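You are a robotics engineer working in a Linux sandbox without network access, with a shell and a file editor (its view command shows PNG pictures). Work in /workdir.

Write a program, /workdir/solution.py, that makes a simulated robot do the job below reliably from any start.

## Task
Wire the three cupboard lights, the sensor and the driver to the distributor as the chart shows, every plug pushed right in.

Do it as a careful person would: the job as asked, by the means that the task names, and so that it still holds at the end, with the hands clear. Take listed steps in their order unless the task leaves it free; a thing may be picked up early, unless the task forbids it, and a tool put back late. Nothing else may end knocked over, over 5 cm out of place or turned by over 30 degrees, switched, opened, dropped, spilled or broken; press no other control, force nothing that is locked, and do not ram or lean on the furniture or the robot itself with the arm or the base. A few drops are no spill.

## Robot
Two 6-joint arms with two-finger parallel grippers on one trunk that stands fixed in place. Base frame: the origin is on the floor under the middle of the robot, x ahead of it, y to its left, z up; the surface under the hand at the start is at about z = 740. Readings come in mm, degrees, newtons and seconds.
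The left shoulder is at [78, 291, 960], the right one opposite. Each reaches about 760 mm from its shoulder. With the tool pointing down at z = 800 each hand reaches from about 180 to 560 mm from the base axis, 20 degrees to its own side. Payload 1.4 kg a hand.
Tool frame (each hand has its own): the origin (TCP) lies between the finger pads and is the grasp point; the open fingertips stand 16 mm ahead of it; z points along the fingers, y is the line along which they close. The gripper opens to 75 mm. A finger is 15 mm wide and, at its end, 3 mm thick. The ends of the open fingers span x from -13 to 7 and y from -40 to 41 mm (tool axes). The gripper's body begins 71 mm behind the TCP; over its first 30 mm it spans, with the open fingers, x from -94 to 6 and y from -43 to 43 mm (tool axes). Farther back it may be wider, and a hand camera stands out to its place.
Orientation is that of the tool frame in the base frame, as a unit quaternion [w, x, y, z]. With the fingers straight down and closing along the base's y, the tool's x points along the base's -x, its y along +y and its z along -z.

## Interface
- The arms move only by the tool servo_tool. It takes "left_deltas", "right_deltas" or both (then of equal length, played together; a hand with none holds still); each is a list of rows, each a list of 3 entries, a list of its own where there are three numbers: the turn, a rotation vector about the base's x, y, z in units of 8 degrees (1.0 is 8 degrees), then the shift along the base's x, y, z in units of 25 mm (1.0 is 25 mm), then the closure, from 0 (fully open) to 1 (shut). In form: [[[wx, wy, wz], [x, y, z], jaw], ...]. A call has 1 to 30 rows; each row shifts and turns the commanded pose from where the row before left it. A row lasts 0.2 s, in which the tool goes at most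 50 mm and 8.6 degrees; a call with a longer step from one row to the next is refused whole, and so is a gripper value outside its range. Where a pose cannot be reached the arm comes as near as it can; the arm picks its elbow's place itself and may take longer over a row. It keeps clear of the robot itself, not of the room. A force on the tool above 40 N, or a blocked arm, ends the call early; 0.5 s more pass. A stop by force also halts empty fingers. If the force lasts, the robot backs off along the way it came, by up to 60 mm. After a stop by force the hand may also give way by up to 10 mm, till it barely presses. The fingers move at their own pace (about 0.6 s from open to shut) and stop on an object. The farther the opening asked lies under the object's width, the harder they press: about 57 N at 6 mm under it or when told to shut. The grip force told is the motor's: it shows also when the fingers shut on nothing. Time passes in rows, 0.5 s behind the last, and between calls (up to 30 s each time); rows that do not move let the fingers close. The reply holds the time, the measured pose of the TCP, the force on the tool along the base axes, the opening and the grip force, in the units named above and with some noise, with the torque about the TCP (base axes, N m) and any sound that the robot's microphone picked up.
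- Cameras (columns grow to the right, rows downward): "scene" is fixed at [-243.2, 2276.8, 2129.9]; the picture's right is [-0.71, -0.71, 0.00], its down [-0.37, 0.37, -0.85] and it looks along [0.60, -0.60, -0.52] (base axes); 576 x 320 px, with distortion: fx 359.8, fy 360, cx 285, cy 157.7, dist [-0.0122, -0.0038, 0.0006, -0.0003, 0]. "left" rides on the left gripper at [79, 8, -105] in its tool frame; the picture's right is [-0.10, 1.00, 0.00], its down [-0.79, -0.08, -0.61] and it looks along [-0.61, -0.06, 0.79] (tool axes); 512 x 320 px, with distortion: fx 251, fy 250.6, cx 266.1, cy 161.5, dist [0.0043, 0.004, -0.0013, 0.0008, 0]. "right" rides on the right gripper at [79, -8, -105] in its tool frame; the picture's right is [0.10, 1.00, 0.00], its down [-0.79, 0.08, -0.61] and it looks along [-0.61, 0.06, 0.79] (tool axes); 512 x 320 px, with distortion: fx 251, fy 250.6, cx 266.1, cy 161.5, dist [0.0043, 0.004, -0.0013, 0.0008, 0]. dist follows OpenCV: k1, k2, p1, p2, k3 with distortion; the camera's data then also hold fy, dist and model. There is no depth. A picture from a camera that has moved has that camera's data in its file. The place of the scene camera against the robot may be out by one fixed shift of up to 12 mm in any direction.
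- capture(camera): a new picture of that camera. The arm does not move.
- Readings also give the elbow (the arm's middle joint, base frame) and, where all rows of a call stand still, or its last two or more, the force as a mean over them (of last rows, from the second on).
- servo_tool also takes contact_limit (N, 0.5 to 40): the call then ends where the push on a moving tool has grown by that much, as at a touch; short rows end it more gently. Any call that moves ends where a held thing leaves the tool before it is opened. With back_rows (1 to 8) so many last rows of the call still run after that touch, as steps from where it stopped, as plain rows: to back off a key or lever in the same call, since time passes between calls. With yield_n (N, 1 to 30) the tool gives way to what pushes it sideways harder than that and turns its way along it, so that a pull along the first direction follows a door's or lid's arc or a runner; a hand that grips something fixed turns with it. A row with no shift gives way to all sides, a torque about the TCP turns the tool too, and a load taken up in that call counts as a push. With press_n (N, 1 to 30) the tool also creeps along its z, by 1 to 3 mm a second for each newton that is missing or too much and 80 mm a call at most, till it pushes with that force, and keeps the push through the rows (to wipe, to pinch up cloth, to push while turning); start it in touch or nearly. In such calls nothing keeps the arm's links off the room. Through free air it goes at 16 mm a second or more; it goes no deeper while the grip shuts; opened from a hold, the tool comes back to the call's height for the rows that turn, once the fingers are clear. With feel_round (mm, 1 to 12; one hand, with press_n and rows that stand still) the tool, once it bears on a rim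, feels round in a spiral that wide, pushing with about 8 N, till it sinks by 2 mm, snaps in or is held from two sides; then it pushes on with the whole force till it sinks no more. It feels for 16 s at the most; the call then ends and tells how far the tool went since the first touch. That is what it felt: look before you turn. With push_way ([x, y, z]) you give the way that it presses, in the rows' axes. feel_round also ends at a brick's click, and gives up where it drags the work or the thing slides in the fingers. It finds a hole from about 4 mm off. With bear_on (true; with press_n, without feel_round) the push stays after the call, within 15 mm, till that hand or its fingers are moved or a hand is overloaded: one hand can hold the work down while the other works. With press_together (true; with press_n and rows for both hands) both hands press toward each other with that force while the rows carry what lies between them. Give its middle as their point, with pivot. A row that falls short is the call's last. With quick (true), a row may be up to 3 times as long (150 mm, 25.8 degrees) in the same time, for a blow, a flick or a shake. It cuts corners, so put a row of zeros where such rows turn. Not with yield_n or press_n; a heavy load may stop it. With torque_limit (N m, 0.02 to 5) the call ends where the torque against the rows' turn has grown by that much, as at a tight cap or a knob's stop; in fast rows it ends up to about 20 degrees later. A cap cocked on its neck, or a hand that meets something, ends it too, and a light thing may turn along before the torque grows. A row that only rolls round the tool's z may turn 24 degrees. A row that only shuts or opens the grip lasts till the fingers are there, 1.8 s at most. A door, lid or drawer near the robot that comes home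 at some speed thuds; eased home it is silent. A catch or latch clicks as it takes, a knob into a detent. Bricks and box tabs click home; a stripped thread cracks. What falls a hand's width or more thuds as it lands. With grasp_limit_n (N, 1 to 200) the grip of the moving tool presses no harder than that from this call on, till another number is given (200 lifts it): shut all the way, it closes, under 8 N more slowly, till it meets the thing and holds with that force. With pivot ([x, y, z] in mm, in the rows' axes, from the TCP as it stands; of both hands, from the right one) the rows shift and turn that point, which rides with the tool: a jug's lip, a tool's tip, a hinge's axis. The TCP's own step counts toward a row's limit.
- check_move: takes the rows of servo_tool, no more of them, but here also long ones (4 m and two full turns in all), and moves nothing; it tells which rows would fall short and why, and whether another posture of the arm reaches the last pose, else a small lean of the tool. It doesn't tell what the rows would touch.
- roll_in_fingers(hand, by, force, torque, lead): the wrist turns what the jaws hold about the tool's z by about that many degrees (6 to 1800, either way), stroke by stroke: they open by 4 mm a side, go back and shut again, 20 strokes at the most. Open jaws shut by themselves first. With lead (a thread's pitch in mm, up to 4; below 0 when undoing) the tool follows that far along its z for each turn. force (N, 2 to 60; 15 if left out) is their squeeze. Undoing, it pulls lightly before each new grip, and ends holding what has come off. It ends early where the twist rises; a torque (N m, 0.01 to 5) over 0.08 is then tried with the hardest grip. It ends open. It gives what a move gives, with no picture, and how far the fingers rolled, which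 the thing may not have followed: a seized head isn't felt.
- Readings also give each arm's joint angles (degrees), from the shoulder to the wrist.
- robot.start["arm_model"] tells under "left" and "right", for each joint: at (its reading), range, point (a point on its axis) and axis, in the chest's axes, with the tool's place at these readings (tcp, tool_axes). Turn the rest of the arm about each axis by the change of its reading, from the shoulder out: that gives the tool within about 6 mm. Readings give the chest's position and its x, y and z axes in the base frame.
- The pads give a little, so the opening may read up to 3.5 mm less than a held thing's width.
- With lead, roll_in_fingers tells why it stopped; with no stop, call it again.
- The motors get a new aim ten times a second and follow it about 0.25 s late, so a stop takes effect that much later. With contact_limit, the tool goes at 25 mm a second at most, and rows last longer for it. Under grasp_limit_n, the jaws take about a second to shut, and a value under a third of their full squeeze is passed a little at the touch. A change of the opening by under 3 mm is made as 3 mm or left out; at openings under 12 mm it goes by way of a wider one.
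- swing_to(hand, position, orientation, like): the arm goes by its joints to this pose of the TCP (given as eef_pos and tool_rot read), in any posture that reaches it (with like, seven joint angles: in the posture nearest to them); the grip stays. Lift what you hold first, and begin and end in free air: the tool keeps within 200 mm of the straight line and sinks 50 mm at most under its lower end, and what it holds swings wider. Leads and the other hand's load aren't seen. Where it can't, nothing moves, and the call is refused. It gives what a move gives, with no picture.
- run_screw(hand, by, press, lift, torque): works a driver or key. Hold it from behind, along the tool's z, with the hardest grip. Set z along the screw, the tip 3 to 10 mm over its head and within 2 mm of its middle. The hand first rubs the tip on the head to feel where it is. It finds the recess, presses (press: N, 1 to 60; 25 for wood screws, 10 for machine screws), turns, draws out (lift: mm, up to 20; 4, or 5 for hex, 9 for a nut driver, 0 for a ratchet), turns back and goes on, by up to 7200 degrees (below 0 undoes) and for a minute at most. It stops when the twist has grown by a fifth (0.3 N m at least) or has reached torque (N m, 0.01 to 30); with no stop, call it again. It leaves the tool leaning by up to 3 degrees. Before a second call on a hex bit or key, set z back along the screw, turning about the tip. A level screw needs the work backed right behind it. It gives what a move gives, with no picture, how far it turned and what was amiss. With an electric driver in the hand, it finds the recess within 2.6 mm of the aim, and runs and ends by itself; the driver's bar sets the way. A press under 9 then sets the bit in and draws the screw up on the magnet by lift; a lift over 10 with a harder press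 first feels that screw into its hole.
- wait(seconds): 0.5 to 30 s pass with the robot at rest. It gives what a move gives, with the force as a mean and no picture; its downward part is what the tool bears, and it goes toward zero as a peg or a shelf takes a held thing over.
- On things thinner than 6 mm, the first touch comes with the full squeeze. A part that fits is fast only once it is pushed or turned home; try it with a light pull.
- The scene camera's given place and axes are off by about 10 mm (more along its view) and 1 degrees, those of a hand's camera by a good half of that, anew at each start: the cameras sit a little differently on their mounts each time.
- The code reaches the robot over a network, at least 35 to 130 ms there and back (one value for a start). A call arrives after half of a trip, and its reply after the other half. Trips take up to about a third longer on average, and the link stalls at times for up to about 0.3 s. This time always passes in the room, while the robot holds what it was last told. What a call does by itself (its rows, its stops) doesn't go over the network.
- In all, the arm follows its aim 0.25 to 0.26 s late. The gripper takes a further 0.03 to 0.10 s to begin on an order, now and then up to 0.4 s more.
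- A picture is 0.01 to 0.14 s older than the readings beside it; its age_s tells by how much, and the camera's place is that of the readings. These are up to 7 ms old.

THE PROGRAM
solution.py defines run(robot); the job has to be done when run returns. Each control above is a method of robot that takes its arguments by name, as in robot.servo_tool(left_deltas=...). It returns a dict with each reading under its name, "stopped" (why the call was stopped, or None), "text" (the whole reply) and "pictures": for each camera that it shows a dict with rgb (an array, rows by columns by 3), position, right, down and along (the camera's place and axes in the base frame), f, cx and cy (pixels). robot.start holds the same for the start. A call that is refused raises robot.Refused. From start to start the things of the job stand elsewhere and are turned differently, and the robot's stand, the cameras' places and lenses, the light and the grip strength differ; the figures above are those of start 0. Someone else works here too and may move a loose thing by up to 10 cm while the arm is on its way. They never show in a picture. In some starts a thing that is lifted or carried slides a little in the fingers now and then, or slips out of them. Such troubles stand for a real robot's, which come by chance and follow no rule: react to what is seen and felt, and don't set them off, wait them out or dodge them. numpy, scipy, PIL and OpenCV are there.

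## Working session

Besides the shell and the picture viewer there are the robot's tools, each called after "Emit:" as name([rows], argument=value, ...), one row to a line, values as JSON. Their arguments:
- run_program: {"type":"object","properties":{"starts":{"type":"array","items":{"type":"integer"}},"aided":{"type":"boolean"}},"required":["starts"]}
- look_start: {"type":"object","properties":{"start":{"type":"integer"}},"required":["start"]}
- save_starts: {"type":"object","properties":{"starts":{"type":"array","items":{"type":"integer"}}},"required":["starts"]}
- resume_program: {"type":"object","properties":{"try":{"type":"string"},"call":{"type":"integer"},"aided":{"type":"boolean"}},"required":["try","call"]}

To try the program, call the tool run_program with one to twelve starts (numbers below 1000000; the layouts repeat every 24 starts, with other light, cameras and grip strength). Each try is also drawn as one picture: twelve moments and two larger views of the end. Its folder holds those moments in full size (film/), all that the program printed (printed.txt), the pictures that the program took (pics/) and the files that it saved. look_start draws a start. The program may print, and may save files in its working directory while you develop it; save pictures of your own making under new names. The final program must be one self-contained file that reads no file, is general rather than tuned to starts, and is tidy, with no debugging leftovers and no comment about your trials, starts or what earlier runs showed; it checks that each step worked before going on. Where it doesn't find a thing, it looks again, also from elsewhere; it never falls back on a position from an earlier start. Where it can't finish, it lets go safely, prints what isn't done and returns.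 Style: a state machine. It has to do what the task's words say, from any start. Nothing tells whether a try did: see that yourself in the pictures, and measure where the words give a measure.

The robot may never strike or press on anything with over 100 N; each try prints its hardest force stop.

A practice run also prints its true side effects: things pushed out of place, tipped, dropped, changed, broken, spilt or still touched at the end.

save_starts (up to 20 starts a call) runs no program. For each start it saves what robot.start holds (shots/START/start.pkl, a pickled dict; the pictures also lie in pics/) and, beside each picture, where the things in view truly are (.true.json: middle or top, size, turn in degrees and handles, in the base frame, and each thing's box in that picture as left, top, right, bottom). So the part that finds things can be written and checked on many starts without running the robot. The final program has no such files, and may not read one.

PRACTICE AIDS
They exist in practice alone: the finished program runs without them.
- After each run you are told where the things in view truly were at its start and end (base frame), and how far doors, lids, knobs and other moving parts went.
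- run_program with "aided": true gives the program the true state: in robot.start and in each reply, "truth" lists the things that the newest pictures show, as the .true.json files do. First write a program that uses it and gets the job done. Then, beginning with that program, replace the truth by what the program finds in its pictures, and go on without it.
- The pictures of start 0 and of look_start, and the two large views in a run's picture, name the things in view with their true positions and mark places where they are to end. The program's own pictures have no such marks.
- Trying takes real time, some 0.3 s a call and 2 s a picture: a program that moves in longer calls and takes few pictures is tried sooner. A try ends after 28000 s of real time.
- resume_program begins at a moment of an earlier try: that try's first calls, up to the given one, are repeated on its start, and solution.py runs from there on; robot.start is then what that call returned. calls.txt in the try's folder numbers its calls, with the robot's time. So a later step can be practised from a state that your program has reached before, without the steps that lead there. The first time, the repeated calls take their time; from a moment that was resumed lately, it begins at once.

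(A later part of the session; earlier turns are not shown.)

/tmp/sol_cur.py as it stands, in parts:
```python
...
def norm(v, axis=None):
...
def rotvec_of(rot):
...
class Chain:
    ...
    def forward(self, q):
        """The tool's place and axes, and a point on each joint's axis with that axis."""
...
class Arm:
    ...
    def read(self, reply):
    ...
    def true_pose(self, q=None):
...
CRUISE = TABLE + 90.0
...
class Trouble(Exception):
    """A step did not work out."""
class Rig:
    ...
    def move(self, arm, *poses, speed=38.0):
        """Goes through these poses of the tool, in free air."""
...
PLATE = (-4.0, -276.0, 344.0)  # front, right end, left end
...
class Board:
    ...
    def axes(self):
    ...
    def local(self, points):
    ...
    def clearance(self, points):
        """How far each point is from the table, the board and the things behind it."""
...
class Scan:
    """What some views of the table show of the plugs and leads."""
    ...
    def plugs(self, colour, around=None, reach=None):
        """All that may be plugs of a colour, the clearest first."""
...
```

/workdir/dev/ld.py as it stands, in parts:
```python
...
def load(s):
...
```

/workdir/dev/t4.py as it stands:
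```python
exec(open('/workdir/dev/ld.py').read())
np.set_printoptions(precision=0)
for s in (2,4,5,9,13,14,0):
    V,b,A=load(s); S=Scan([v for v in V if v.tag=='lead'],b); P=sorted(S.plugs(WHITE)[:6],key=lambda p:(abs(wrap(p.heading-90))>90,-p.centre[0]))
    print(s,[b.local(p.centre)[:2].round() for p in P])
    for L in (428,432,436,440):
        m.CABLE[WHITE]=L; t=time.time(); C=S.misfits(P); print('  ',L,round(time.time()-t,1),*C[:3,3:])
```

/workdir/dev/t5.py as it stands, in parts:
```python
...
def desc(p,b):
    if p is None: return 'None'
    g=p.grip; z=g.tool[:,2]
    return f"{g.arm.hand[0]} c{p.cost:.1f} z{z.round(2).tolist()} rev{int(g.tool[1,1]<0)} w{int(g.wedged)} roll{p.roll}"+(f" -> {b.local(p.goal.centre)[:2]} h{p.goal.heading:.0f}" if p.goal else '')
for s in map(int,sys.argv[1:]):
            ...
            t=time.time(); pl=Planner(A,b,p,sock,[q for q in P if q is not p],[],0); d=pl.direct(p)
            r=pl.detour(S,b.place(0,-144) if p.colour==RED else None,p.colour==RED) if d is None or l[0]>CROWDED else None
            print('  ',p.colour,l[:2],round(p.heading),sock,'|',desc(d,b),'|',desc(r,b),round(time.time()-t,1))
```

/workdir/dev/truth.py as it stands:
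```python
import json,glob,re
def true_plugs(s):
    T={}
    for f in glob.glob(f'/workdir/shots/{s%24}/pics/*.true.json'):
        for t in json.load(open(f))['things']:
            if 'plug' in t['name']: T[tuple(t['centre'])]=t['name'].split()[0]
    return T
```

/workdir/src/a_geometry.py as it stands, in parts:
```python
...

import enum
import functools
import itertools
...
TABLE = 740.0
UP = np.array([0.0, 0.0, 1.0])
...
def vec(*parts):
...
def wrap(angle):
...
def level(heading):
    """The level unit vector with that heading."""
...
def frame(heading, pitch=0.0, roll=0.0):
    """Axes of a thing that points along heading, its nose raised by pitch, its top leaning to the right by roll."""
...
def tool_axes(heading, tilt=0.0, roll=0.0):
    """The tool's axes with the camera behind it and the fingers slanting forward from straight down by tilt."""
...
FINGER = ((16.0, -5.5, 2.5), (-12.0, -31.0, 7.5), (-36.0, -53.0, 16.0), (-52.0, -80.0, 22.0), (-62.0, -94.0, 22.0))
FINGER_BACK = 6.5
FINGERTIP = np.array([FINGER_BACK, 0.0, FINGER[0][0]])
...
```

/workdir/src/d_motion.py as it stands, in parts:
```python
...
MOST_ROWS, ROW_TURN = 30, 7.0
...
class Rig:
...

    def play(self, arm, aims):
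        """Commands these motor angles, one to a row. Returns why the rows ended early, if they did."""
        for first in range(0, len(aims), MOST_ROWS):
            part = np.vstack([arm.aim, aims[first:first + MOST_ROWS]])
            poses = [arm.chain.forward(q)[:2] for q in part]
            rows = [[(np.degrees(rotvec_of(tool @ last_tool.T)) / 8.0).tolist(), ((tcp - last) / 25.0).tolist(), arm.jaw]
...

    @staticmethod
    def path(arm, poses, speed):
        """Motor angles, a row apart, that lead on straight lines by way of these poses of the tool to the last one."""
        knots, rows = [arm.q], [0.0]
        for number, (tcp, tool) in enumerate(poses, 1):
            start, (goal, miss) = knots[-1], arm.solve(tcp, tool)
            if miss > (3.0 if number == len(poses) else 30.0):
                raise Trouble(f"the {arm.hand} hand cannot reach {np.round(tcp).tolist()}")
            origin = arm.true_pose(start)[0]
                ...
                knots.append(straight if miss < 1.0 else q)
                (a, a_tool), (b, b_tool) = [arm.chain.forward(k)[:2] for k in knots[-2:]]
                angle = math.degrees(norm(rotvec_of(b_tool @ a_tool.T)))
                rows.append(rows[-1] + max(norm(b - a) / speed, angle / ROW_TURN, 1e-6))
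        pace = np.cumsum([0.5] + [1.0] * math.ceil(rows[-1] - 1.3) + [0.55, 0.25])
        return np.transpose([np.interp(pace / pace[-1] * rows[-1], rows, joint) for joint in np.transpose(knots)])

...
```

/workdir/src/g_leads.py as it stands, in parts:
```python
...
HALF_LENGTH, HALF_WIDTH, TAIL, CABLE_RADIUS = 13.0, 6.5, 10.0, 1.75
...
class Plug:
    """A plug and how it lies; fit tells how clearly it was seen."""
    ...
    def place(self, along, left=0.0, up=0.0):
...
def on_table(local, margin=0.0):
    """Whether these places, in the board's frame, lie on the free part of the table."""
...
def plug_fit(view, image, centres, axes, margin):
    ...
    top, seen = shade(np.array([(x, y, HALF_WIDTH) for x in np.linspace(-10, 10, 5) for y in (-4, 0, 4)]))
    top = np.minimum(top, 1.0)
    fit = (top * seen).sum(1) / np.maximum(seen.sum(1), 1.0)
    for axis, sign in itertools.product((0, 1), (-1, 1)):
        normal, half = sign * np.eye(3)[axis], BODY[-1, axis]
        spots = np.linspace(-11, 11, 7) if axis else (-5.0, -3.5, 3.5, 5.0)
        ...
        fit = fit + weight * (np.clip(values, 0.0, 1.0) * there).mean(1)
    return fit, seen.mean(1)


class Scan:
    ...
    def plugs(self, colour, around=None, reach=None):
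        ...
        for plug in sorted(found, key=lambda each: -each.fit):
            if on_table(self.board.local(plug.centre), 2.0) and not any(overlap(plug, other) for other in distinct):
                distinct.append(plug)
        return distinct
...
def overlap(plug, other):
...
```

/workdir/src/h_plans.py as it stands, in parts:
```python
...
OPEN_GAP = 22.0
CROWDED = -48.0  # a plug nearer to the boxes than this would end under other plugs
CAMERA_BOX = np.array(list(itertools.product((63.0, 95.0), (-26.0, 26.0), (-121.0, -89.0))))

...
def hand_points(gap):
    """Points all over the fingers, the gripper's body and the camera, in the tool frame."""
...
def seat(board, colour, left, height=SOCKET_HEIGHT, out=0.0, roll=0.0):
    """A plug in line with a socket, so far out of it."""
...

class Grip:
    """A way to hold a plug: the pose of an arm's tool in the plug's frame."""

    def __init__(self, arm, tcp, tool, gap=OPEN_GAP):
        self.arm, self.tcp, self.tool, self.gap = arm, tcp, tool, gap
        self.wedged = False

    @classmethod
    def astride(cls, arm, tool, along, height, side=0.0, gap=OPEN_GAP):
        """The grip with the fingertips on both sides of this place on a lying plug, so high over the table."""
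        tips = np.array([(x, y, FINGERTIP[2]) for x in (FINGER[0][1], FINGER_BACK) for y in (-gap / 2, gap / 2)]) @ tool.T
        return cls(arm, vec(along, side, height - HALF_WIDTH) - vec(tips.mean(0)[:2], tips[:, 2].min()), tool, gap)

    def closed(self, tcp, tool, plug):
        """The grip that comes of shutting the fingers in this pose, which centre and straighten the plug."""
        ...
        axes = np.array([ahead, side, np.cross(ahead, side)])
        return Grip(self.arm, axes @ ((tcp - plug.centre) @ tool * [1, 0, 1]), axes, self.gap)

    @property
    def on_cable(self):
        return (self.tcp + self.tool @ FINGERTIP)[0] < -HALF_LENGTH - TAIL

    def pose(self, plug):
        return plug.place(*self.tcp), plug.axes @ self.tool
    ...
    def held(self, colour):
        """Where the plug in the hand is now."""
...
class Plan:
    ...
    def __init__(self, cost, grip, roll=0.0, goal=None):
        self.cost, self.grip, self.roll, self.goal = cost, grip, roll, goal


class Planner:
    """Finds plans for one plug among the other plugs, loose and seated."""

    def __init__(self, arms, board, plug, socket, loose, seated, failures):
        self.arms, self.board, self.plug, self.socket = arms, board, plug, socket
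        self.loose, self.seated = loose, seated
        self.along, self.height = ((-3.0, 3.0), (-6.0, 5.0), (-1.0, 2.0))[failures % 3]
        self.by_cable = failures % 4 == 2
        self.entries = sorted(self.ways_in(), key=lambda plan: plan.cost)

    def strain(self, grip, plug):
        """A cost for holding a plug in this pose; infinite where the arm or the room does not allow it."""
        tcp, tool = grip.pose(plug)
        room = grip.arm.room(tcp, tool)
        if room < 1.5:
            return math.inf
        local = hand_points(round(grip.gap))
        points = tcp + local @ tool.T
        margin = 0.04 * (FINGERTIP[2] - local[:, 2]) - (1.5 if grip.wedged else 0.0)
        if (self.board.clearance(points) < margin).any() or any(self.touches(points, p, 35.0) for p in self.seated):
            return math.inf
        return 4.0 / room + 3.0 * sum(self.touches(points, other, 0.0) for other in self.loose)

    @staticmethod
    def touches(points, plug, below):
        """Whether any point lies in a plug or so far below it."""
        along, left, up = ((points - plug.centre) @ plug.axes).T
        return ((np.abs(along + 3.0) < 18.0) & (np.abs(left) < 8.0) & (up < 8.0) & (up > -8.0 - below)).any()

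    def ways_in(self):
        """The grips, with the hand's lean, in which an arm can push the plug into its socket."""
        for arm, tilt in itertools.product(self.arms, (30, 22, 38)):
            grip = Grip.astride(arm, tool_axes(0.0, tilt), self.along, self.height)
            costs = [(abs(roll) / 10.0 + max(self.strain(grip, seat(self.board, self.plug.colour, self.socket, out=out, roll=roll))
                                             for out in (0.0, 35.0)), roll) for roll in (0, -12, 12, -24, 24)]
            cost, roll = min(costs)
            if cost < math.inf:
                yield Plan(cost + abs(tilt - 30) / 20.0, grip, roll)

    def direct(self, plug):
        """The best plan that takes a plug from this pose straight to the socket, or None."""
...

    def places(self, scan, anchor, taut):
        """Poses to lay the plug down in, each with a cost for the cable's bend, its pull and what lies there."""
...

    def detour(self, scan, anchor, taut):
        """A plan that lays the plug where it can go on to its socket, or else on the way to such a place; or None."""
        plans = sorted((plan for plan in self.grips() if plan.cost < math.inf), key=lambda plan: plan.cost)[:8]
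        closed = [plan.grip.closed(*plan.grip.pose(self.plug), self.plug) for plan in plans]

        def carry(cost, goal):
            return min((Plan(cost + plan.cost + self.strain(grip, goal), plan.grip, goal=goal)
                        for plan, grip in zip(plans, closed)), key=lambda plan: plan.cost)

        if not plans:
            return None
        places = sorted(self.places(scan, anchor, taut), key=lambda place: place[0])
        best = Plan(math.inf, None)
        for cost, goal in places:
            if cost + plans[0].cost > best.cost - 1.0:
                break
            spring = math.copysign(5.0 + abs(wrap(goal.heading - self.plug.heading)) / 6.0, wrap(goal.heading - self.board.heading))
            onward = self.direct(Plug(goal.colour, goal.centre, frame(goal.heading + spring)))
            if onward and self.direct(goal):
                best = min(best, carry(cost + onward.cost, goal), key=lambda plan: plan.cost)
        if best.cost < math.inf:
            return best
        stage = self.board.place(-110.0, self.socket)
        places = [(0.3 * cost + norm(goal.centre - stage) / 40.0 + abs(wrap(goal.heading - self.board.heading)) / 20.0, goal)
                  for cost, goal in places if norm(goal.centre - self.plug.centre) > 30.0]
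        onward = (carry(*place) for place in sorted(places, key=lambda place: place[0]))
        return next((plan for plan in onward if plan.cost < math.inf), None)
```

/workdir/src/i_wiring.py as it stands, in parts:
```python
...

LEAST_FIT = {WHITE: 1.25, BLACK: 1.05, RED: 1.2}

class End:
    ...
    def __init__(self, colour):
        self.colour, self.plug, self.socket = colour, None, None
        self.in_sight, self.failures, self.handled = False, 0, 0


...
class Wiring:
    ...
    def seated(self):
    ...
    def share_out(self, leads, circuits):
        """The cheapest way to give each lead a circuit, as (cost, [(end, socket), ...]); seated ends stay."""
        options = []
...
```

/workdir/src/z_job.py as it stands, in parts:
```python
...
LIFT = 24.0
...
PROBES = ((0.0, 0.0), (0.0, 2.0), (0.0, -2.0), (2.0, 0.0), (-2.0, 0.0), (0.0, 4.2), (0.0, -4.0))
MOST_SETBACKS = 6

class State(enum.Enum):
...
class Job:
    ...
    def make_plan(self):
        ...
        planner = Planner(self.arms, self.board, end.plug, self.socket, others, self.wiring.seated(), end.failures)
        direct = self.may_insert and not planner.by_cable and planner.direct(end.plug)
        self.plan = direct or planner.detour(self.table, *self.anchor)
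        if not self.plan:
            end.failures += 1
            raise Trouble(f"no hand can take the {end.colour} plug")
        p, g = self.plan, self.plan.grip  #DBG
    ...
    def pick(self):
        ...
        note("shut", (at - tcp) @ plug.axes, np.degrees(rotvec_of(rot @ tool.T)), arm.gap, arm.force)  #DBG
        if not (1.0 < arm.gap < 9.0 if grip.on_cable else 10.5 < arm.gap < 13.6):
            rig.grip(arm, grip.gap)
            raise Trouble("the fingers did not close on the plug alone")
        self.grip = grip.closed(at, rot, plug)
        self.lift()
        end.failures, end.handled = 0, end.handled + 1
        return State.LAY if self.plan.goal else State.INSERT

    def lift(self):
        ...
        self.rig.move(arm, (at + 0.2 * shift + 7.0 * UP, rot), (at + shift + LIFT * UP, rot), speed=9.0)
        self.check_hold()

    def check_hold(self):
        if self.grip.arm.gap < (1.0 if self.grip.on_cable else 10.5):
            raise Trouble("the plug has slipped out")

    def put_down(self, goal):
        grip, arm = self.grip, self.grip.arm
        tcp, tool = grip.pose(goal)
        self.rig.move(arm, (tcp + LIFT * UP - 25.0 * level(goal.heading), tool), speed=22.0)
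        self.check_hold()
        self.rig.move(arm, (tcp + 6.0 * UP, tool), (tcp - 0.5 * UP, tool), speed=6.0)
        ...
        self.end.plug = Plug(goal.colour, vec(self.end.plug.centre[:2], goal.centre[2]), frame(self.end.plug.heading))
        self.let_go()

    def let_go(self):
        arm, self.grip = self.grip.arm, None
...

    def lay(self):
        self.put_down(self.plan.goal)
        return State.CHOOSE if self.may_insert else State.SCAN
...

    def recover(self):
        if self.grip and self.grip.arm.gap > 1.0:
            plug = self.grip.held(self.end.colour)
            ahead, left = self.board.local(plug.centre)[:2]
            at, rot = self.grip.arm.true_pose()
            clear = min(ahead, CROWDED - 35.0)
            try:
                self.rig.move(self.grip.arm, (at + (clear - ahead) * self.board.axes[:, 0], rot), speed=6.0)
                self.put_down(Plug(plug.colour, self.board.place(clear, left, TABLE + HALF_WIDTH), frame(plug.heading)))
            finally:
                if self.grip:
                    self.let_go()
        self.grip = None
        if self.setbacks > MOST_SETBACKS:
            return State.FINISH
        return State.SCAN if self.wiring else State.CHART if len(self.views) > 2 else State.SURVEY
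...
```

View /workdir/view/a.png

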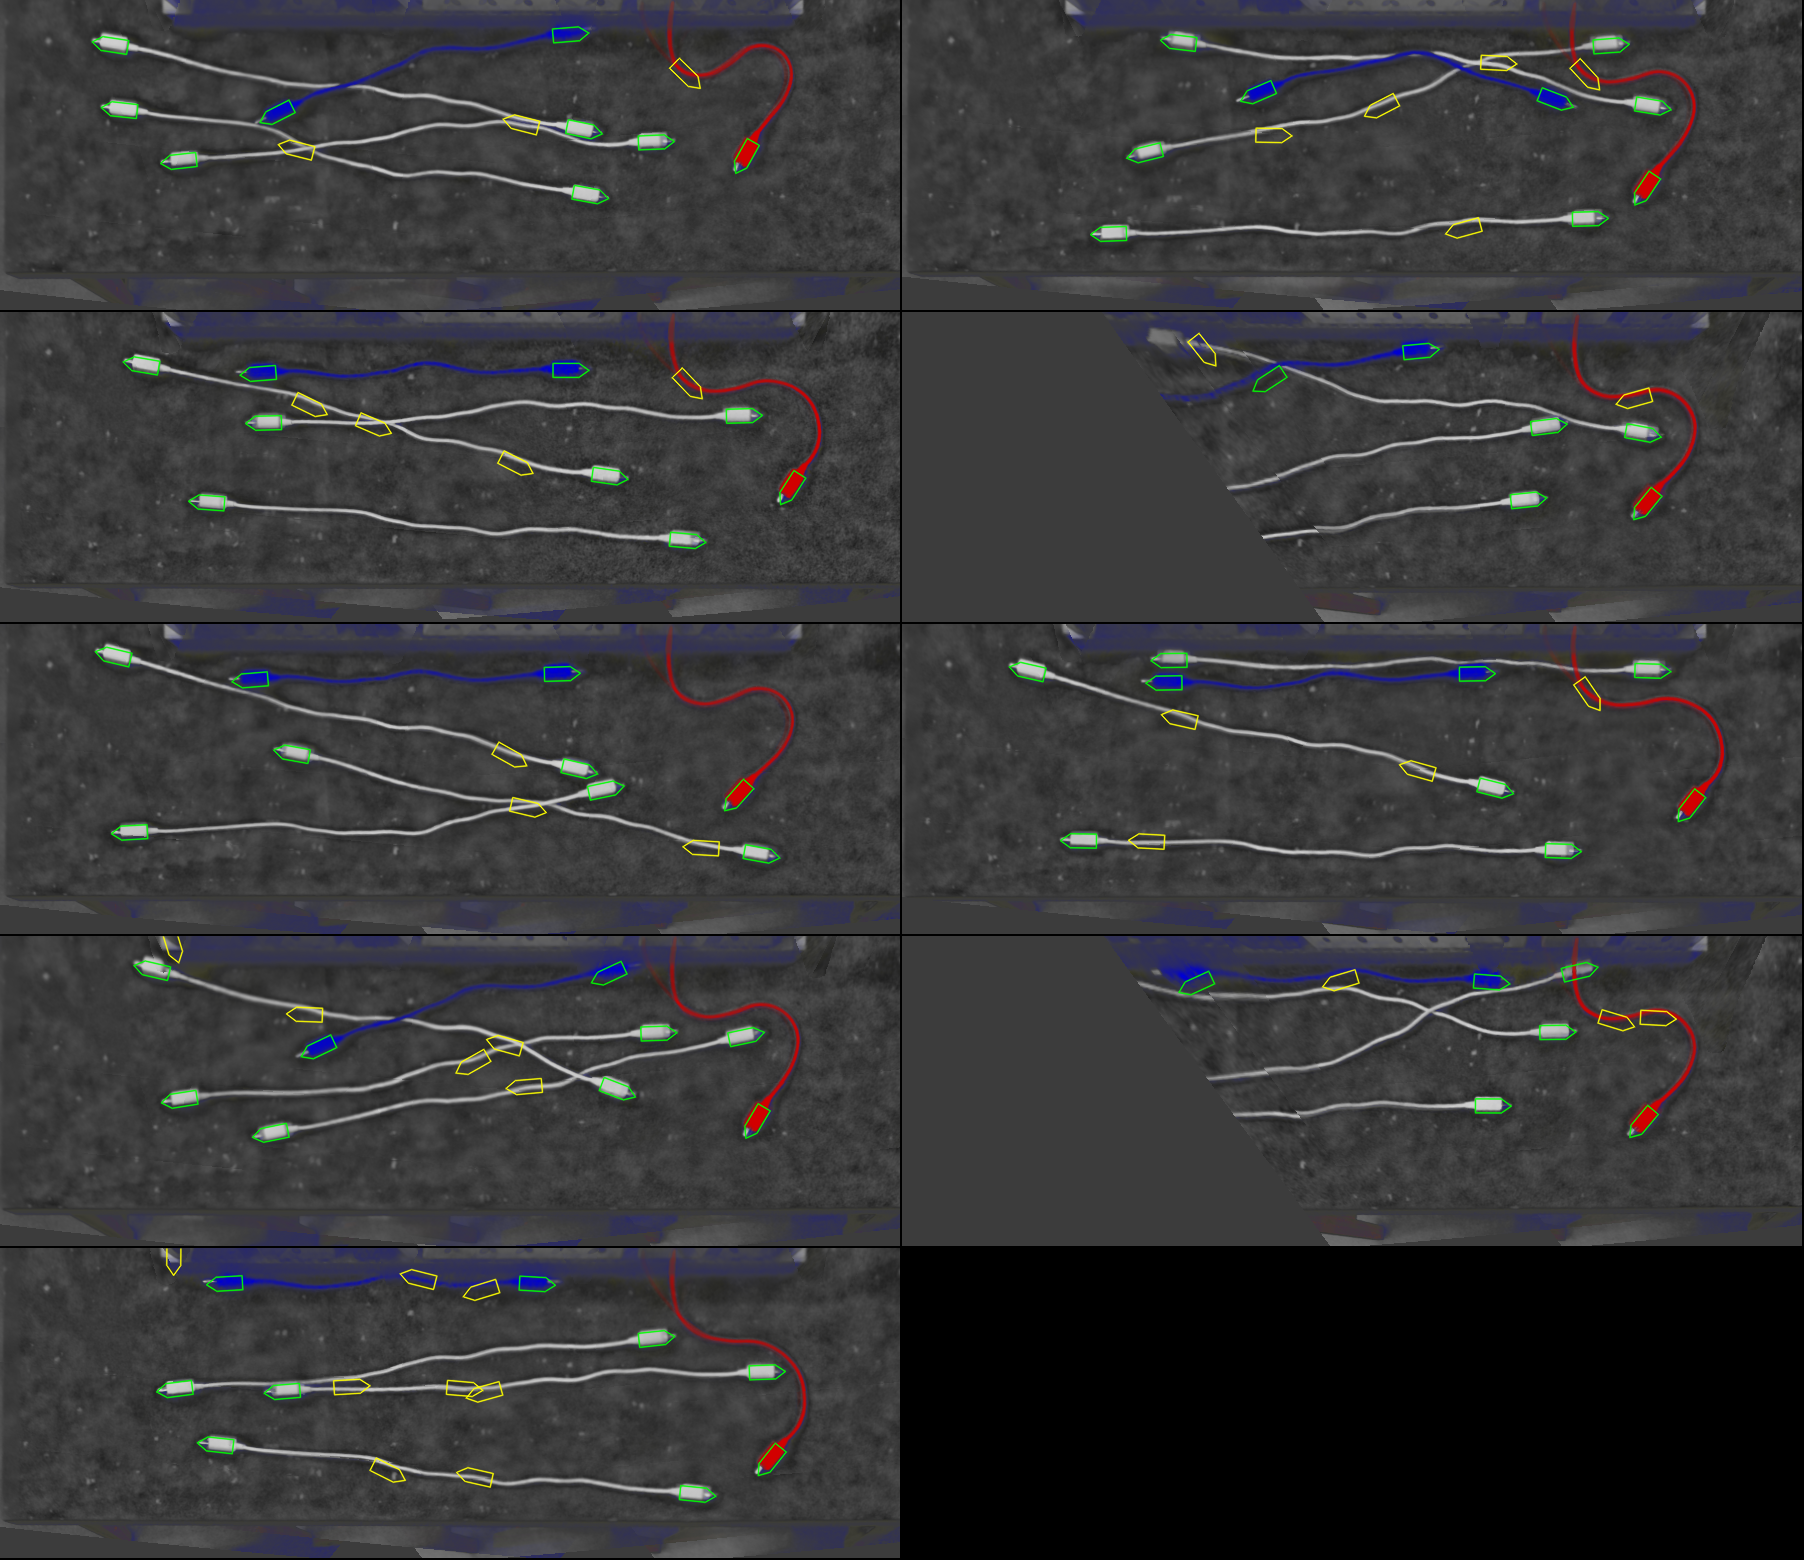

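```bash
cd /workdir && python3 - <<'EOF'
import re
def sub(f,a,b,n=1):
    s=open(f).read(); assert s.count(a)>=1,(f,a); open(f,'w').write(s.replace(a,b) if n==0 else s.replace(a,b,n))
# plug fit: weakest third
sub('src/g_leads.py','''    top = np.minimum(top, 1.0)
    fit = (top * seen).sum(1) / np.maximum(seen.sum(1), 1.0)
''','''    top = np.minimum(top, 1.0)
    mean = (top * seen).sum(1) / np.maximum(seen.sum(1), 1.0)
    fit = 0.3 * mean + 0.7 * np.sort(np.where(seen > 0, top, mean[:, None]), 1)[:, :7].mean(1)
''')
# rows within limits
sub('src/d_motion.py','''        for first in range(0, len(aims), MOST_ROWS):
            part = np.vstack([arm.aim, aims[first:first + MOST_ROWS]])
''','''        steps = zip(np.vstack([arm.aim, aims]), aims)
        aims = [q for a, b in steps for q in np.linspace(a, b, 2 + int(self.rows_between(arm, a, b, 46.0, 8.2)))[1:]]
        for first in range(0, len(aims), MOST_ROWS):
            part = np.vstack([arm.aim, aims[first:first + MOST_ROWS]])
''')
sub('src/d_motion.py','''    def play(self, arm, aims):
''','''    @staticmethod
    def rows_between(arm, start, end, shift, angle):
        """How many rows of so long a shift or so wide an angle lead from one posture to another."""
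        (a, a_tool), (b, b_tool) = arm.chain.forward(start)[:2], arm.chain.forward(end)[:2]
        return max(norm(b - a) / shift, math.degrees(norm(rotvec_of(b_tool @ a_tool.T))) / angle, 1e-6)

    def play(self, arm, aims):
''')
sub('src/d_motion.py','''    @staticmethod
    def path(arm, poses, speed):''','''    def path(self, arm, poses, speed):''')
sub('src/d_motion.py','''                (a, a_tool), (b, b_tool) = [arm.chain.forward(k)[:2] for k in knots[-2:]]
                angle = math.degrees(norm(rotvec_of(b_tool @ a_tool.T)))
                rows.append(rows[-1] + max(norm(b - a) / speed, angle / ROW_TURN, 1e-6))
''','''                rows.append(rows[-1] + self.rows_between(arm, *knots[-2:], speed, ROW_TURN))
''')
EOF
python3 dev/t1.py | grep -v '^    t'; python3 dev/t4.py 2>&1 | grep -v '  4[24][08]\|  436' | head -30
```

```text
2 white 2.41 2.40 2.37 2.30 2.02 1.98 | 1.18 1.10 0.77  black 1.63 0.90 |   red 1.89 | 0.48  
4 white 2.36 2.30 2.18 2.01 1.79 1.72 | 1.21 1.09 0.92  black 1.73 1.57 |   red 1.97 | 0.42  
5 white 2.32 2.29 2.26 2.26 2.21 2.18 | 1.15 1.10 0.60  black 1.67 1.54 |   red 2.24 | 0.38  
8 white 2.20 2.04 2.02 1.28 |   black 1.52 0.44 | 0.30  red 2.06 | 0.46 0.44  
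9 white 2.20 2.19 2.17 2.13 2.07 2.07 | 1.10 1.00 0.71  black 1.64 1.42 |   red 1.83 |   
13 white 2.33 2.30 2.16 2.15 2.01 1.32 | 1.26 0.99 0.45  black 1.58 1.50 |   red 2.13 | 0.46  
14 white 2.27 2.19 2.13 2.12 1.87 1.62 | 1.13 1.00 0.77  black 1.61 1.04 |   red 2.02 |   
20 white 2.34 2.10 1.19 0.74 |   black 1.35 0.96 | 0.40  red 2.06 | 0.44 0.41  
0 white 2.29 2.26 2.24 2.16 2.03 1.94 | 1.20 1.01 0.70  black 1.32 1.17 | 0.45 0.41  red 2.13 |   
2 [array([-25., 406.]), array([-90., 396.]), array([-140.,  337.]), array([-109.,  -59.]), array([-122., -131.]), array([-174.,  -65.])]
   432 0.8 [12. 70. 70.] [20. 70.  9.] [70.  9. 70.]
4 [array([-23., 239.]), array([-132.,  273.]), array([-214.,  309.]), array([ -26., -184.]), array([ -86., -226.]), array([-198., -163.])]
   432 0.9 [70. 21. 70.] [15. 70. 70.] [70. 70.  5.]
5 [array([-33., 375.]), array([-91., 252.]), array([-170.,  309.]), array([ -83., -219.]), array([-144.,  -85.]), array([-208., -163.])]
   432 1.0 [70.  6. 70.] [ 5. 70. 70.] [70. 70.  4.]
9 [array([-13., 403.]), array([-110.,  224.]), array([-188.,  386.]), array([-124.,  -55.]), array([-146.,  -81.]), array([-209., -237.])]
   432 0.8 [ 8. 70. 70.] [70. 70.  7.] [70.  7. 70.]
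13 [array([-16., 248.]), array([-28., 391.]), array([-197.,  339.]), array([ -26., -226.]), array([-144.,  -69.]), array([-207., -136.])]
   432 0.9 [21. 70. 70.] [70.  6. 70.] [70. 70.  5.]
14 [array([-14., 364.]), array([-143.,  336.]), array([-176.,  245.]), array([ -77., -134.]), array([ -81., -221.]), array([-132.,  -93.])]
   432 0.8 [70. 70. 12.] [10. 70. 64.] [70.  5. 70.]
0 [array([-121.,  341.]), array([-123.,  233.]), array([-177.,  300.]), array([ -71., -132.]), array([-104., -242.]), array([-225., -173.])]
   432 0.9 [ 7. 70. 70.] [70.  4. 70.] [70. 70.  5.]
```

```bash
cd /workdir && python3 - <<'EOF'
def sub(f,a,b,n=1):
    s=open(f).read(); assert s.count(a)>=1,(f,a); open(f,'w').write(s.replace(a,b) if n==0 else s.replace(a,b,n))
sub('src/g_leads.py','''    fit = 0.3 * mean + 0.7 * np.sort(np.where(seen > 0, top, mean[:, None]), 1)[:, :7].mean(1)
''','''    fit = solid = 0.4 * mean + 0.6 * np.sort(np.where(seen > 0, top, mean[:, None]), 1)[:, :7].mean(1)
''')
sub('src/g_leads.py','''    return fit, seen.mean(1)
''','''    return fit * np.clip(0.4 + 1.1 * solid, 0.4, 1.0), seen.mean(1)
''')
EOF
python3 dev/t1.py; python3 dev/t6.py 015_start24 015_start29 015_start33
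```

```text
2 white 2.42 2.41 2.38 2.30 2.03 1.98 | 1.12 1.10 0.60  black 1.64 0.90 |   red 1.90 | 0.27  
    t 0.2 2.7 9 res [2.98 2.7 ] [1.08 0.88]
4 white 2.36 2.30 2.18 2.01 1.80 1.72 | 1.17 1.04 0.69  black 1.73 1.58 |   red 1.97 | 0.23  
    t 0.15 2.7 9 res [1.12 0.98] [0.66 0.4 ]
5 white 2.32 2.29 2.26 2.26 2.21 2.19 | 1.09 1.08 0.46  black 1.68 1.55 |   red 2.24 | 0.21  
    t 0.2 2.7 9 res [1.31 1.14] [0.8  0.53]
8 white 2.20 2.05 2.02 1.22 |   black 1.53 0.28 | 0.18  red 2.06 | 0.25  
    t 0.08 1.4 5 res [0.49 0.54] [0.38 0.32]
9 white 2.21 2.19 2.17 2.13 2.07 2.07 | 1.11 0.95 0.52  black 1.65 1.43 |   red 1.83 |   
    t 0.14 2.2 9 res [1.05 0.42] [0.62 0.25]
13 white 2.33 2.30 2.16 2.15 2.01 1.30 | 1.20 1.00 0.20  black 1.59 1.51 |   red 2.13 | 0.26  
    t 0.16 2.4 9 res [0.92 0.72] [0.57 0.39]
14 white 2.27 2.19 2.13 2.13 1.87 1.63 | 1.09 0.98 0.51  black 1.62 1.05 |   red 2.03 |   
    t 0.2 3.2 8 res [5.25 6.41] [2.03 2.59]
20 white 2.35 2.10 1.13 0.55 |   black 1.36 0.97 | 0.24  red 2.06 | 0.24 0.23  
    t 0.1 1.9 6 res [4.11 3.49] [2.31 1.81]
0 white 2.29 2.26 2.24 2.16 2.03 1.94 | 1.20 0.94 0.49  black 1.33 1.23 | 0.29 0.23  red 2.13 |   
    t 0.14 2.7 9 res [2.36 1.28] [1.23 0.63]
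```

View /workdir/view/b.png

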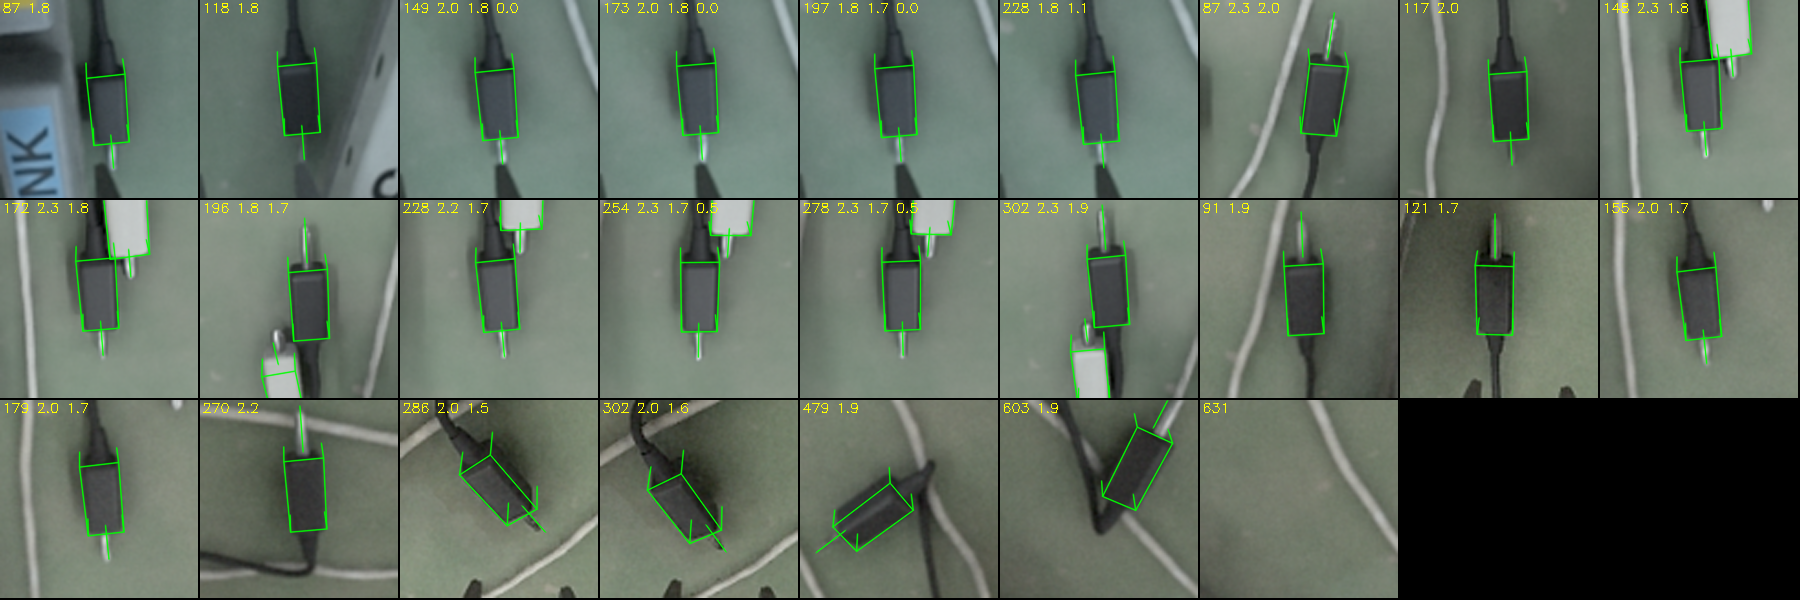

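```bash
cd /workdir && cat > dev/t7.py <<'EOF'
exec(open('/workdir/dev/ld.py').read())
for s in (2,4,5,9,13,14,0):
    V,b,A=load(s); S=Scan([v for v in V if v.tag=='lead'],b)
    print(s,[(b.local(p.centre)[:2].round().tolist(),round(p.heading),round(float(p.fit),2)) for p in S.plugs(WHITE)[5:9]])
EOF
python3 dev/t7.py
```

```text
2 [([-140.0, 337.0], 96, 1.98), ([68.0, -281.0], 180, 1.12), ([61.0, 355.0], -168, 1.1), ([-104.0, -5.0], 76, 0.6)]
4 [([-23.0, 239.0], 83, 1.72), ([72.0, -281.0], -179, 1.17), ([61.0, 356.0], -176, 1.04), ([-42.0, -71.0], -93, 0.69)]
5 [([-208.0, -163.0], -97, 2.19), ([71.0, -284.0], 180, 1.09), ([49.0, 358.0], -172, 1.08), ([-89.0, 163.0], 85, 0.46)]
9 [([-188.0, 386.0], 94, 2.07), ([58.0, 353.0], -165, 1.11), ([71.0, -278.0], -176, 0.95), ([-163.0, 1.0], 94, 0.52)]
13 [([-16.0, 248.0], 90, 1.3), ([69.0, -281.0], -179, 1.2), ([55.0, 361.0], 172, 1.0), ([-126.0, 1.0], 73, 0.2)]
14 [([-14.0, 364.0], 78, 1.63), ([71.0, -285.0], -178, 1.09), ([53.0, 360.0], 178, 0.98), ([-89.0, 13.0], 78, 0.51)]
0 [([-71.0, -132.0], -85, 1.94), ([70.0, 360.0], -179, 1.2), ([71.0, -284.0], 179, 0.94), ([-119.0, 177.0], -89, 0.49)]
```

```bash
cd /workdir && python3 - <<'EOF'
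def sub(f,a,b,n=1):
    s=open(f).read(); assert s.count(a)>=1,(f,a); open(f,'w').write(s.replace(a,b) if n==0 else s.replace(a,b,n))
sub('src/g_leads.py','''            if on_table(self.board.local(plug.centre), 2.0) and not any(overlap(plug, other) for other in distinct):
''','''            local = self.board.local(plug.centre)
            if on_table(local, 2.0 if local[0] < 15.0 else 30.0) and not any(overlap(plug, other) for other in distinct):
''')
sub('src/i_wiring.py','{WHITE: 1.25, BLACK: 1.05, RED: 1.2}','{WHITE: 0.95, BLACK: 0.7, RED: 0.9}')
sub('src/i_wiring.py','''        self.in_sight, self.failures, self.handled = False, 0, 0
''','''        self.in_sight, self.handled, self.failures = False, 0, collections.Counter()
''')
sub('src/a_geometry.py','import enum\n','import collections\nimport enum\n')
sub('src/i_wiring.py','''"""The cheapest way to give each lead a circuit, as (cost, [(end, socket), ...]); seated ends stay."""''',
 '''"""The shortest way to give each lead a circuit, as [(end, socket), ...]; empty if seated ends forbid it."""''')

# planner: holds
sub('src/h_plans.py','''CAMERA_BOX =''','''# Where the fingertips may take a plug: how far along it, how high over the table, how wide open, at what cost.
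Hold = collections.namedtuple("Hold", "along height gap cost")
BODY_HOLDS = (Hold(-3.0, 3.0, OPEN_GAP, 0.0), Hold(-7.0, 4.8, OPEN_GAP, 0.6), Hold(2.0, 4.8, OPEN_GAP, 0.8))
CABLE_HOLD = Hold(-35.0, 0.7, 15.0, 4.0)
CAMERA_BOX =''')
s=open('src/h_plans.py').read()
a=s.index('class Grip:'); b=s.index('    def closed(')
s=s[:a]+'''class Grip:
    """A way to hold a plug: the pose of an arm's tool in the plug's frame."""

    def __init__(self, arm, tcp, tool, hold):
        self.arm, self.tcp, self.tool, self.hold = arm, tcp, tool, hold
        self.wedged = False

    @classmethod
    def astride(cls, arm, tool, hold, side=0.0):
        """The grip with the fingertips on both sides of a lying plug."""
        tips = np.array([(x, y * hold.gap, FINGERTIP[2]) for x in (FINGER[0][1], FINGER_BACK) for y in (-0.5, 0.5)]) @ tool.T
        return cls(arm, vec(hold.along, side, hold.height - HALF_WIDTH) - vec(tips.mean(0)[:2], tips[:, 2].min()), tool, hold)

'''+s[b:]
s=s.replace('''* [1, 0, 1]), axes, self.gap)

    @property
    def on_cable(self):
        return (self.tcp + self.tool @ FINGERTIP)[0] < -HALF_LENGTH - TAIL
''','''* [1, 0, 1]), axes, self.hold)

    def is_holding(self):
        """Whether the fingers stand as far apart as the thing that they are to hold is thick."""
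        return 1.0 < self.arm.gap < 9.0 if self.hold is CABLE_HOLD else 10.5 < self.arm.gap < 13.6
''')
a=s.index('class Planner:'); b=s.index('    def places(')
s=s[:a]+'''class Planner:
    """Finds plans for one plug among the other plugs, loose and seated. It shuns the holds that have failed."""

    def __init__(self, arms, board, plug, socket, loose, seated, failures):
        self.arms, self.board, self.plug, self.socket = arms, board, plug, socket
        self.loose, self.seated = loose, seated
        self.costs = {hold: hold.cost + 2.5 * failures[hold] for hold in (*BODY_HOLDS, CABLE_HOLD)}
        self.entries = {hold: list(self.ways_in(hold)) for hold in BODY_HOLDS}

    def strain(self, grip, plug):
        """A cost for holding a plug in this pose; infinite where the arm or the room does not allow it."""
        tcp, tool = grip.pose(plug)
        local = hand_points(round(grip.hold.gap))
        points = tcp + local @ tool.T
        margin = 0.04 * (FINGERTIP[2] - local[:, 2]) - (1.5 if grip.wedged else 0.0)
        if (self.board.clearance(points) < margin).any() or any(distance(points, p, 35.0) < 1.5 for p in self.seated):
            return math.inf
        room = grip.arm.room(tcp, tool)
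        if room < 1.5:
            return math.inf
        return 4.0 / room + sum(np.interp(distance(points, other), (0.0, 2.0, 5.0), (15.0, 2.5, 0.0)) for other in self.loose)

    def ways_in(self, hold):
        """The grips, with the hand's lean, in which an arm can push the plug into its socket."""
        for arm, tilt in itertools.product(self.arms, (30, 22, 38)):
            grip = Grip.astride(arm, tool_axes(0.0, tilt), hold)
            for roll in (0, -12, 12, -24, 24):
                cost = max(self.strain(grip, seat(self.board, self.plug.colour, self.socket, out=out, roll=roll))
                           for out in (0.0, 35.0))
                if cost < math.inf:
                    yield Plan(cost + abs(roll) / 10.0 + abs(tilt - 30) / 20.0, grip, roll)
                if cost < 1.2:
                    break

    def direct(self, plug, holds=BODY_HOLDS):
        """The best plan that takes a plug from this pose straight to the socket."""
        return cheapest(Plan(way.cost + self.costs[hold] + self.strain(way.grip, plug), way.grip, way.roll)
                        for hold in holds for way in self.entries[hold])

    def grips(self):
        """The grips that can lift the plug, whichever way round, as plans without a goal."""
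        for (hold, cost), arm, spin in itertools.product(self.costs.items(), self.arms, (0, 180)):
            for tilt, roll in itertools.product((10, -10, 30, 42), (0, -14, 14)):
                grip = Grip.astride(arm, tool_axes(spin, tilt, roll), hold)
                yield Plan(cost + abs(tilt - 10) / 30.0 + abs(roll) / 10.0 + self.strain(grip, self.plug), grip)
            grip = hold is not CABLE_HOLD and self.wedge(arm, spin, hold)
            if grip:
                yield Plan(cost + 2.0 + self.strain(grip, self.plug), grip)

    def wedge(self, arm, spin, hold):
        """For a plug that lies along the plate: the grip with one finger sliding down the plate's front."""
        board, plug = self.board, self.plug
        way = math.copysign(90.0, wrap(plug.heading + spin - board.heading))
        ahead, left = board.local(plug.place(hold.along))[:2]
        if ahead < -38.0 or abs(wrap(plug.heading + spin - board.heading - way)) > 35.0:
            return None
        gap = max(OPEN_GAP, PLATE[0] - ahead + HALF_WIDTH + 4.0)
        tool = plug.axes.T @ tool_axes(board.heading + way, 0.0, -math.copysign(14.0, way))
        along, side = ((board.place(PLATE[0] - FINGER[0][2] - 0.485 * gap, left) - plug.centre) @ plug.axes)[:2]
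        grip = Grip.astride(arm, tool, Hold(along, 1.2, gap, hold.cost), side)
        grip.wedged = True
        return grip

'''+s[b:]
a=s.index('    def detour(')
s=s[:a]+'''    def detour(self, scan, anchor, taut):
        """A plan that lays the plug where it can go on to its socket, or else on the way to such a place."""
        plans = sorted((plan for plan in self.grips() if plan.cost < math.inf), key=lambda plan: plan.cost)
        plans = [plan for arm, way in itertools.product(self.arms, (-1, 1)) for plan in
                 [each for each in plans if each.grip.arm is arm and way * each.grip.tool[1, 1] > 0][:3]]
        closed = [plan.grip.closed(*plan.grip.pose(self.plug), self.plug) for plan in plans]

        def carry(cost, goal):
            return cheapest(Plan(cost + plan.cost + self.strain(grip, goal), plan.grip, goal=goal)
                            for plan, grip in zip(plans, closed))

        best, least = cheapest([]), cheapest(plans).cost
        places = sorted(self.places(scan, anchor, taut), key=lambda place: place[0])
        for cost, goal in places:
            if cost + least >= best.cost - 1.0:
                break
            spring = math.copysign(5.0 + abs(wrap(goal.heading - self.plug.heading)) / 6.0, wrap(goal.heading - self.board.heading))
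            onward = self.direct(Plug(goal.colour, goal.centre, frame(goal.heading + spring)), BODY_HOLDS[:1])
            if onward and self.direct(goal, BODY_HOLDS[:1]):
                best = cheapest([best, carry(cost + onward.cost, goal)])
        if best:
            return best
        stage = self.board.place(-110.0, self.socket)
        places = [(0.3 * cost + norm(goal.centre - stage) / 40.0 + abs(wrap(goal.heading - self.board.heading)) / 20.0, goal)
                  for cost, goal in places if norm(goal.centre - self.plug.centre) > 30.0]
        return next(filter(None, (carry(*place) for place in sorted(places, key=lambda place: place[0]))), best)
'''
s=s.replace('''        self.cost, self.grip, self.roll, self.goal = cost, grip, roll, goal
''','''        self.cost, self.grip, self.roll, self.goal = cost, grip, roll, goal

    def __bool__(self):
        return bool(self.cost < math.inf)


def cheapest(plans):
    return min(plans, key=lambda plan: plan.cost, default=Plan(math.inf, None))


def distance(points, plug, below=0.0):
    """How near these points come to a plug, or to the space that reaches so far below it."""
    along, left, up = ((points - plug.centre) @ plug.axes).T
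    return np.maximum.reduce([along - HALF_LENGTH - 2.0, -along - HALF_LENGTH - 5.0, np.abs(left) - HALF_WIDTH,
                              up - HALF_WIDTH, -up - HALF_WIDTH - below]).min()
''')
s=s.replace("plans = sorted((plan for plan in self.grips() if plan.cost < math.inf), key=lambda plan: plan.cost)","plans = sorted(filter(None, self.grips()), key=lambda plan: plan.cost)")
open('src/h_plans.py','w').write(s)

f='src/z_job.py'
sub(f,'''        direct = self.may_insert and not planner.by_cable and planner.direct(end.plug)
        self.plan = direct or planner.detour(self.table, *self.anchor)
        if not self.plan:
            end.failures += 1
''','''        self.plan = cheapest([planner.direct(end.plug)] if self.may_insert else [])
        if self.plan.cost > DETOUR:
            detour = planner.detour(self.table, *self.anchor)
            self.plan = detour if detour.cost + 1.0 < self.plan.cost else self.plan
        if not self.plan:
''')
sub(f,'MOST_SETBACKS = 6','DETOUR = 5.0  # a direct plan that costs more than this is weighed against laying the plug down first\nMOST_SETBACKS = 6')
sub(f,'grip.gap','grip.hold.gap',0)
sub(f,'''        end.failures += 1
        arm.set_gap''','''        end.failures[grip.hold.cost] += 1
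        arm.set_gap''')
sub('src/h_plans.py','2.5 * failures[hold]','2.5 * failures[hold.cost]')
sub(f,'''        if not (1.0 < arm.gap < 9.0 if grip.on_cable else 10.5 < arm.gap < 13.6):
            rig.grip(arm, grip.hold.gap)
''','''        if not grip.is_holding():
''')
sub(f,'''        end.failures, end.handled = 0, end.handled + 1
''','''        end.failures.clear()
        end.handled += 1
''')
sub(f,'''        if self.grip.arm.gap < (1.0 if self.grip.on_cable else 10.5):''','''        if not self.grip.is_holding():''')
s=open(f).read()
a=s.index('    def let_go('); b=s.index('    def lay(')
s=s[:a]+'''    def let_go(self, arm):
        self.grip = None
        self.rig.grip(arm, max(arm.gap, OPEN_GAP))
        at, rot = arm.true_pose()
        self.rig.move(arm, (at + LIFT * UP, rot), speed=9.0)

'''+s[b:]
s=s.replace("        self.let_go()\n\n    def let_go","        self.let_go(arm)\n\n    def let_go").replace("                self.let_go()\n                return State.SCAN","                self.let_go(arm)\n                return State.SCAN")
a=s.index('    def recover('); b=s.index('        if self.setbacks > MOST_SETBACKS:\n')
s=s[:a]+'''    def recover(self):
        grip, self.grip = self.grip, None
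        if grip and grip.is_holding():
            plug = grip.held(self.end.colour)
            ahead, left = self.board.local(plug.centre)[:2]
            at, rot = grip.arm.true_pose()
            clear = min(ahead, CROWDED - 35.0)
            self.rig.move(grip.arm, (at + (clear - ahead) * self.board.axes[:, 0], rot), speed=6.0)
            self.put_down(grip, Plug(plug.colour, self.board.place(clear, left, TABLE + HALF_WIDTH), frame(plug.heading)))
        for arm in self.arms:
            if arm.true_pose()[0][2] < CRUISE:
                self.let_go(arm)
'''+s[b:]
s=s.replace('''    def put_down(self, goal):
        grip, arm = self.grip, self.grip.arm
''','''    def put_down(self, grip, goal):
        arm = grip.arm
''').replace('''25.0 * level(goal.heading), tool), speed=22.0)
        self.check_hold()''','''25.0 * level(goal.heading), tool), speed=22.0)
        grip.check()''').replace("self.put_down(self.plan.goal)","self.put_down(self.grip, self.plan.goal)")
a=s.index('    def check_hold('); b=s.index('    def put_down(')
s=s[:a]+s[b:]
s=s.replace('self.check_hold()','self.grip.check()')
open(f,'w').write(s)
sub('src/h_plans.py','''    def pose(self, plug):''','''    def check(self):
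        if not self.is_holding():
            raise Trouble("the plug has slipped out")

    def pose(self, plug):''')
sub('dev/t5.py','[],0)','[],collections.Counter())')
sub('dev/t5.py',"if p is None: return 'None'","if not p: return 'None'")
sub('dev/t5.py',"if d is None or","if d.cost>5 or")
sub('dev/t5.py',"w{int(g.wedged)}","a{g.hold.along:.0f} w{int(g.wedged)}")
EOF
python3 dev/t5.py 13 0 2>&1 | tail -40
```

```text
13 [491.  18.   0.]
   white [-144.  -69.] -105 16 | l c0.1 z[0.5, 0.0, -0.87] rev0 a-3 w0 roll0 | None 0.1
   white [-144.  -69.] -105 -223 | l c2.7 z[0.5, 0.0, -0.87] rev0 a-3 w0 roll-24 | None 0.3
   white [-207. -136.] -93 16 | l c0.1 z[0.5, 0.0, -0.87] rev0 a-3 w0 roll0 | None 0.1
   white [-207. -136.] -93 -223 | l c2.7 z[0.5, 0.0, -0.87] rev0 a-3 w0 roll-24 | None 0.5
   white [-197.  339.] 88 297 | l c0.2 z[0.5, 0.0, -0.87] rev0 a-3 w0 roll0 | None 0.5
   white [-28. 391.] 76 297 | l c0.2 z[0.5, 0.0, -0.87] rev0 a-3 w0 roll0 | l c1.7 z[0.17, 0.0, -0.98] rev0 a-3 w0 roll0.0 -> [-68. 430.] h76 0.9
   white [ -26. -226.] -93 16 | r c2.2 z[0.37, 0.0, -0.93] rev0 a2 w0 roll0 | r c2.4 z[-0.17, 0.0, -0.98] rev1 a-3 w0 roll0.0 -> [ -86. -226.] h-93 0.7
   white [ -26. -226.] -93 -223 | r c2.1 z[0.37, 0.0, -0.93] rev0 a2 w0 roll0 | r c3.2 z[-0.17, 0.0, -0.98] rev1 a-3 w0 roll0.0 -> [ -87. -225.] h-73 1.2
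   white [-16. 248.] 90 297 | None | l c8.4 z[-0.17, -0.24, -0.96] rev1 a-35 w0 roll0.0 -> [-96. 267.] h90 0.6
   black [-30. -50.] -90 80 | l c0.1 z[0.5, 0.0, -0.87] rev0 a-3 w0 roll0 | r c1.3 z[-0.17, 0.0, -0.98] rev1 a-3 w0 roll0.0 -> [-69. -51.] h-90 0.7
   black [-39. 254.] 90 139 | l c10.8 z[0.37, 0.0, -0.93] rev0 a-7 w0 roll0 | l c6.0 z[-0.17, -0.24, -0.96] rev1 a-3 w0 roll0.0 -> [-99. 253.] h90 0.9
   red [-159. -270.] 142 -80 | None | r c1.6 z[-0.17, 0.0, -0.98] rev1 a-3 w0 roll0.0 -> [-121. -242.] h92 0.9
0 [468.  20.   0.]
   white [-177.  300.] 84 297 | l c0.3 z[0.5, 0.0, -0.87] rev0 a-3 w0 roll0 | None 0.4
   white [-121.  341.] 96 297 | l c0.3 z[0.5, 0.0, -0.87] rev0 a-3 w0 roll0 | None 0.3
   white [-104. -242.] -89 16 | l c0.3 z[0.5, 0.0, -0.87] rev0 a-3 w0 roll0 | None 0.1
   white [-104. -242.] -89 -223 | r c1.2 z[0.37, 0.0, -0.93] rev0 a-3 w0 roll0 | None 0.3
   white [-225. -173.] -97 16 | l c0.1 z[0.5, 0.0, -0.87] rev0 a-3 w0 roll0 | None 0.1
   white [-225. -173.] -97 -223 | l c1.9 z[0.62, 0.0, -0.79] rev0 a-3 w0 roll-12 | None 0.3
   white [-123.  233.] 94 297 | l c1.1 z[0.37, 0.0, -0.93] rev0 a-3 w0 roll0 | None 0.3
   white [ -71. -132.] -85 16 | l c0.1 z[0.5, 0.0, -0.87] rev0 a-3 w0 roll0 | None 0.1
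   white [ -71. -132.] -85 -223 | l c1.9 z[0.62, 0.0, -0.79] rev0 a-3 w0 roll-12 | None 0.3
   black [-15. 290.] 93 139 | None | l c4.3 z[-0.02, -0.24, -0.97] rev0 a-3 w1 roll0.0 -> [-75. 290.] h93 0.5
   black [-16. -12.] -94 80 | None | l c5.4 z[-0.01, 0.24, -0.97] rev0 a-3 w1 roll0.0 -> [-135.  -34.] h-94 0.3
   red [-189. -252.] 140 -80 | None | r c1.9 z[-0.17, 0.0, -0.98] rev1 a-3 w0 roll0.0 -> [-164. -211.] h106 1.0
```

```bash
cd /workdir && python3 dev/build.py dev -
```

```text
1852 lines
```

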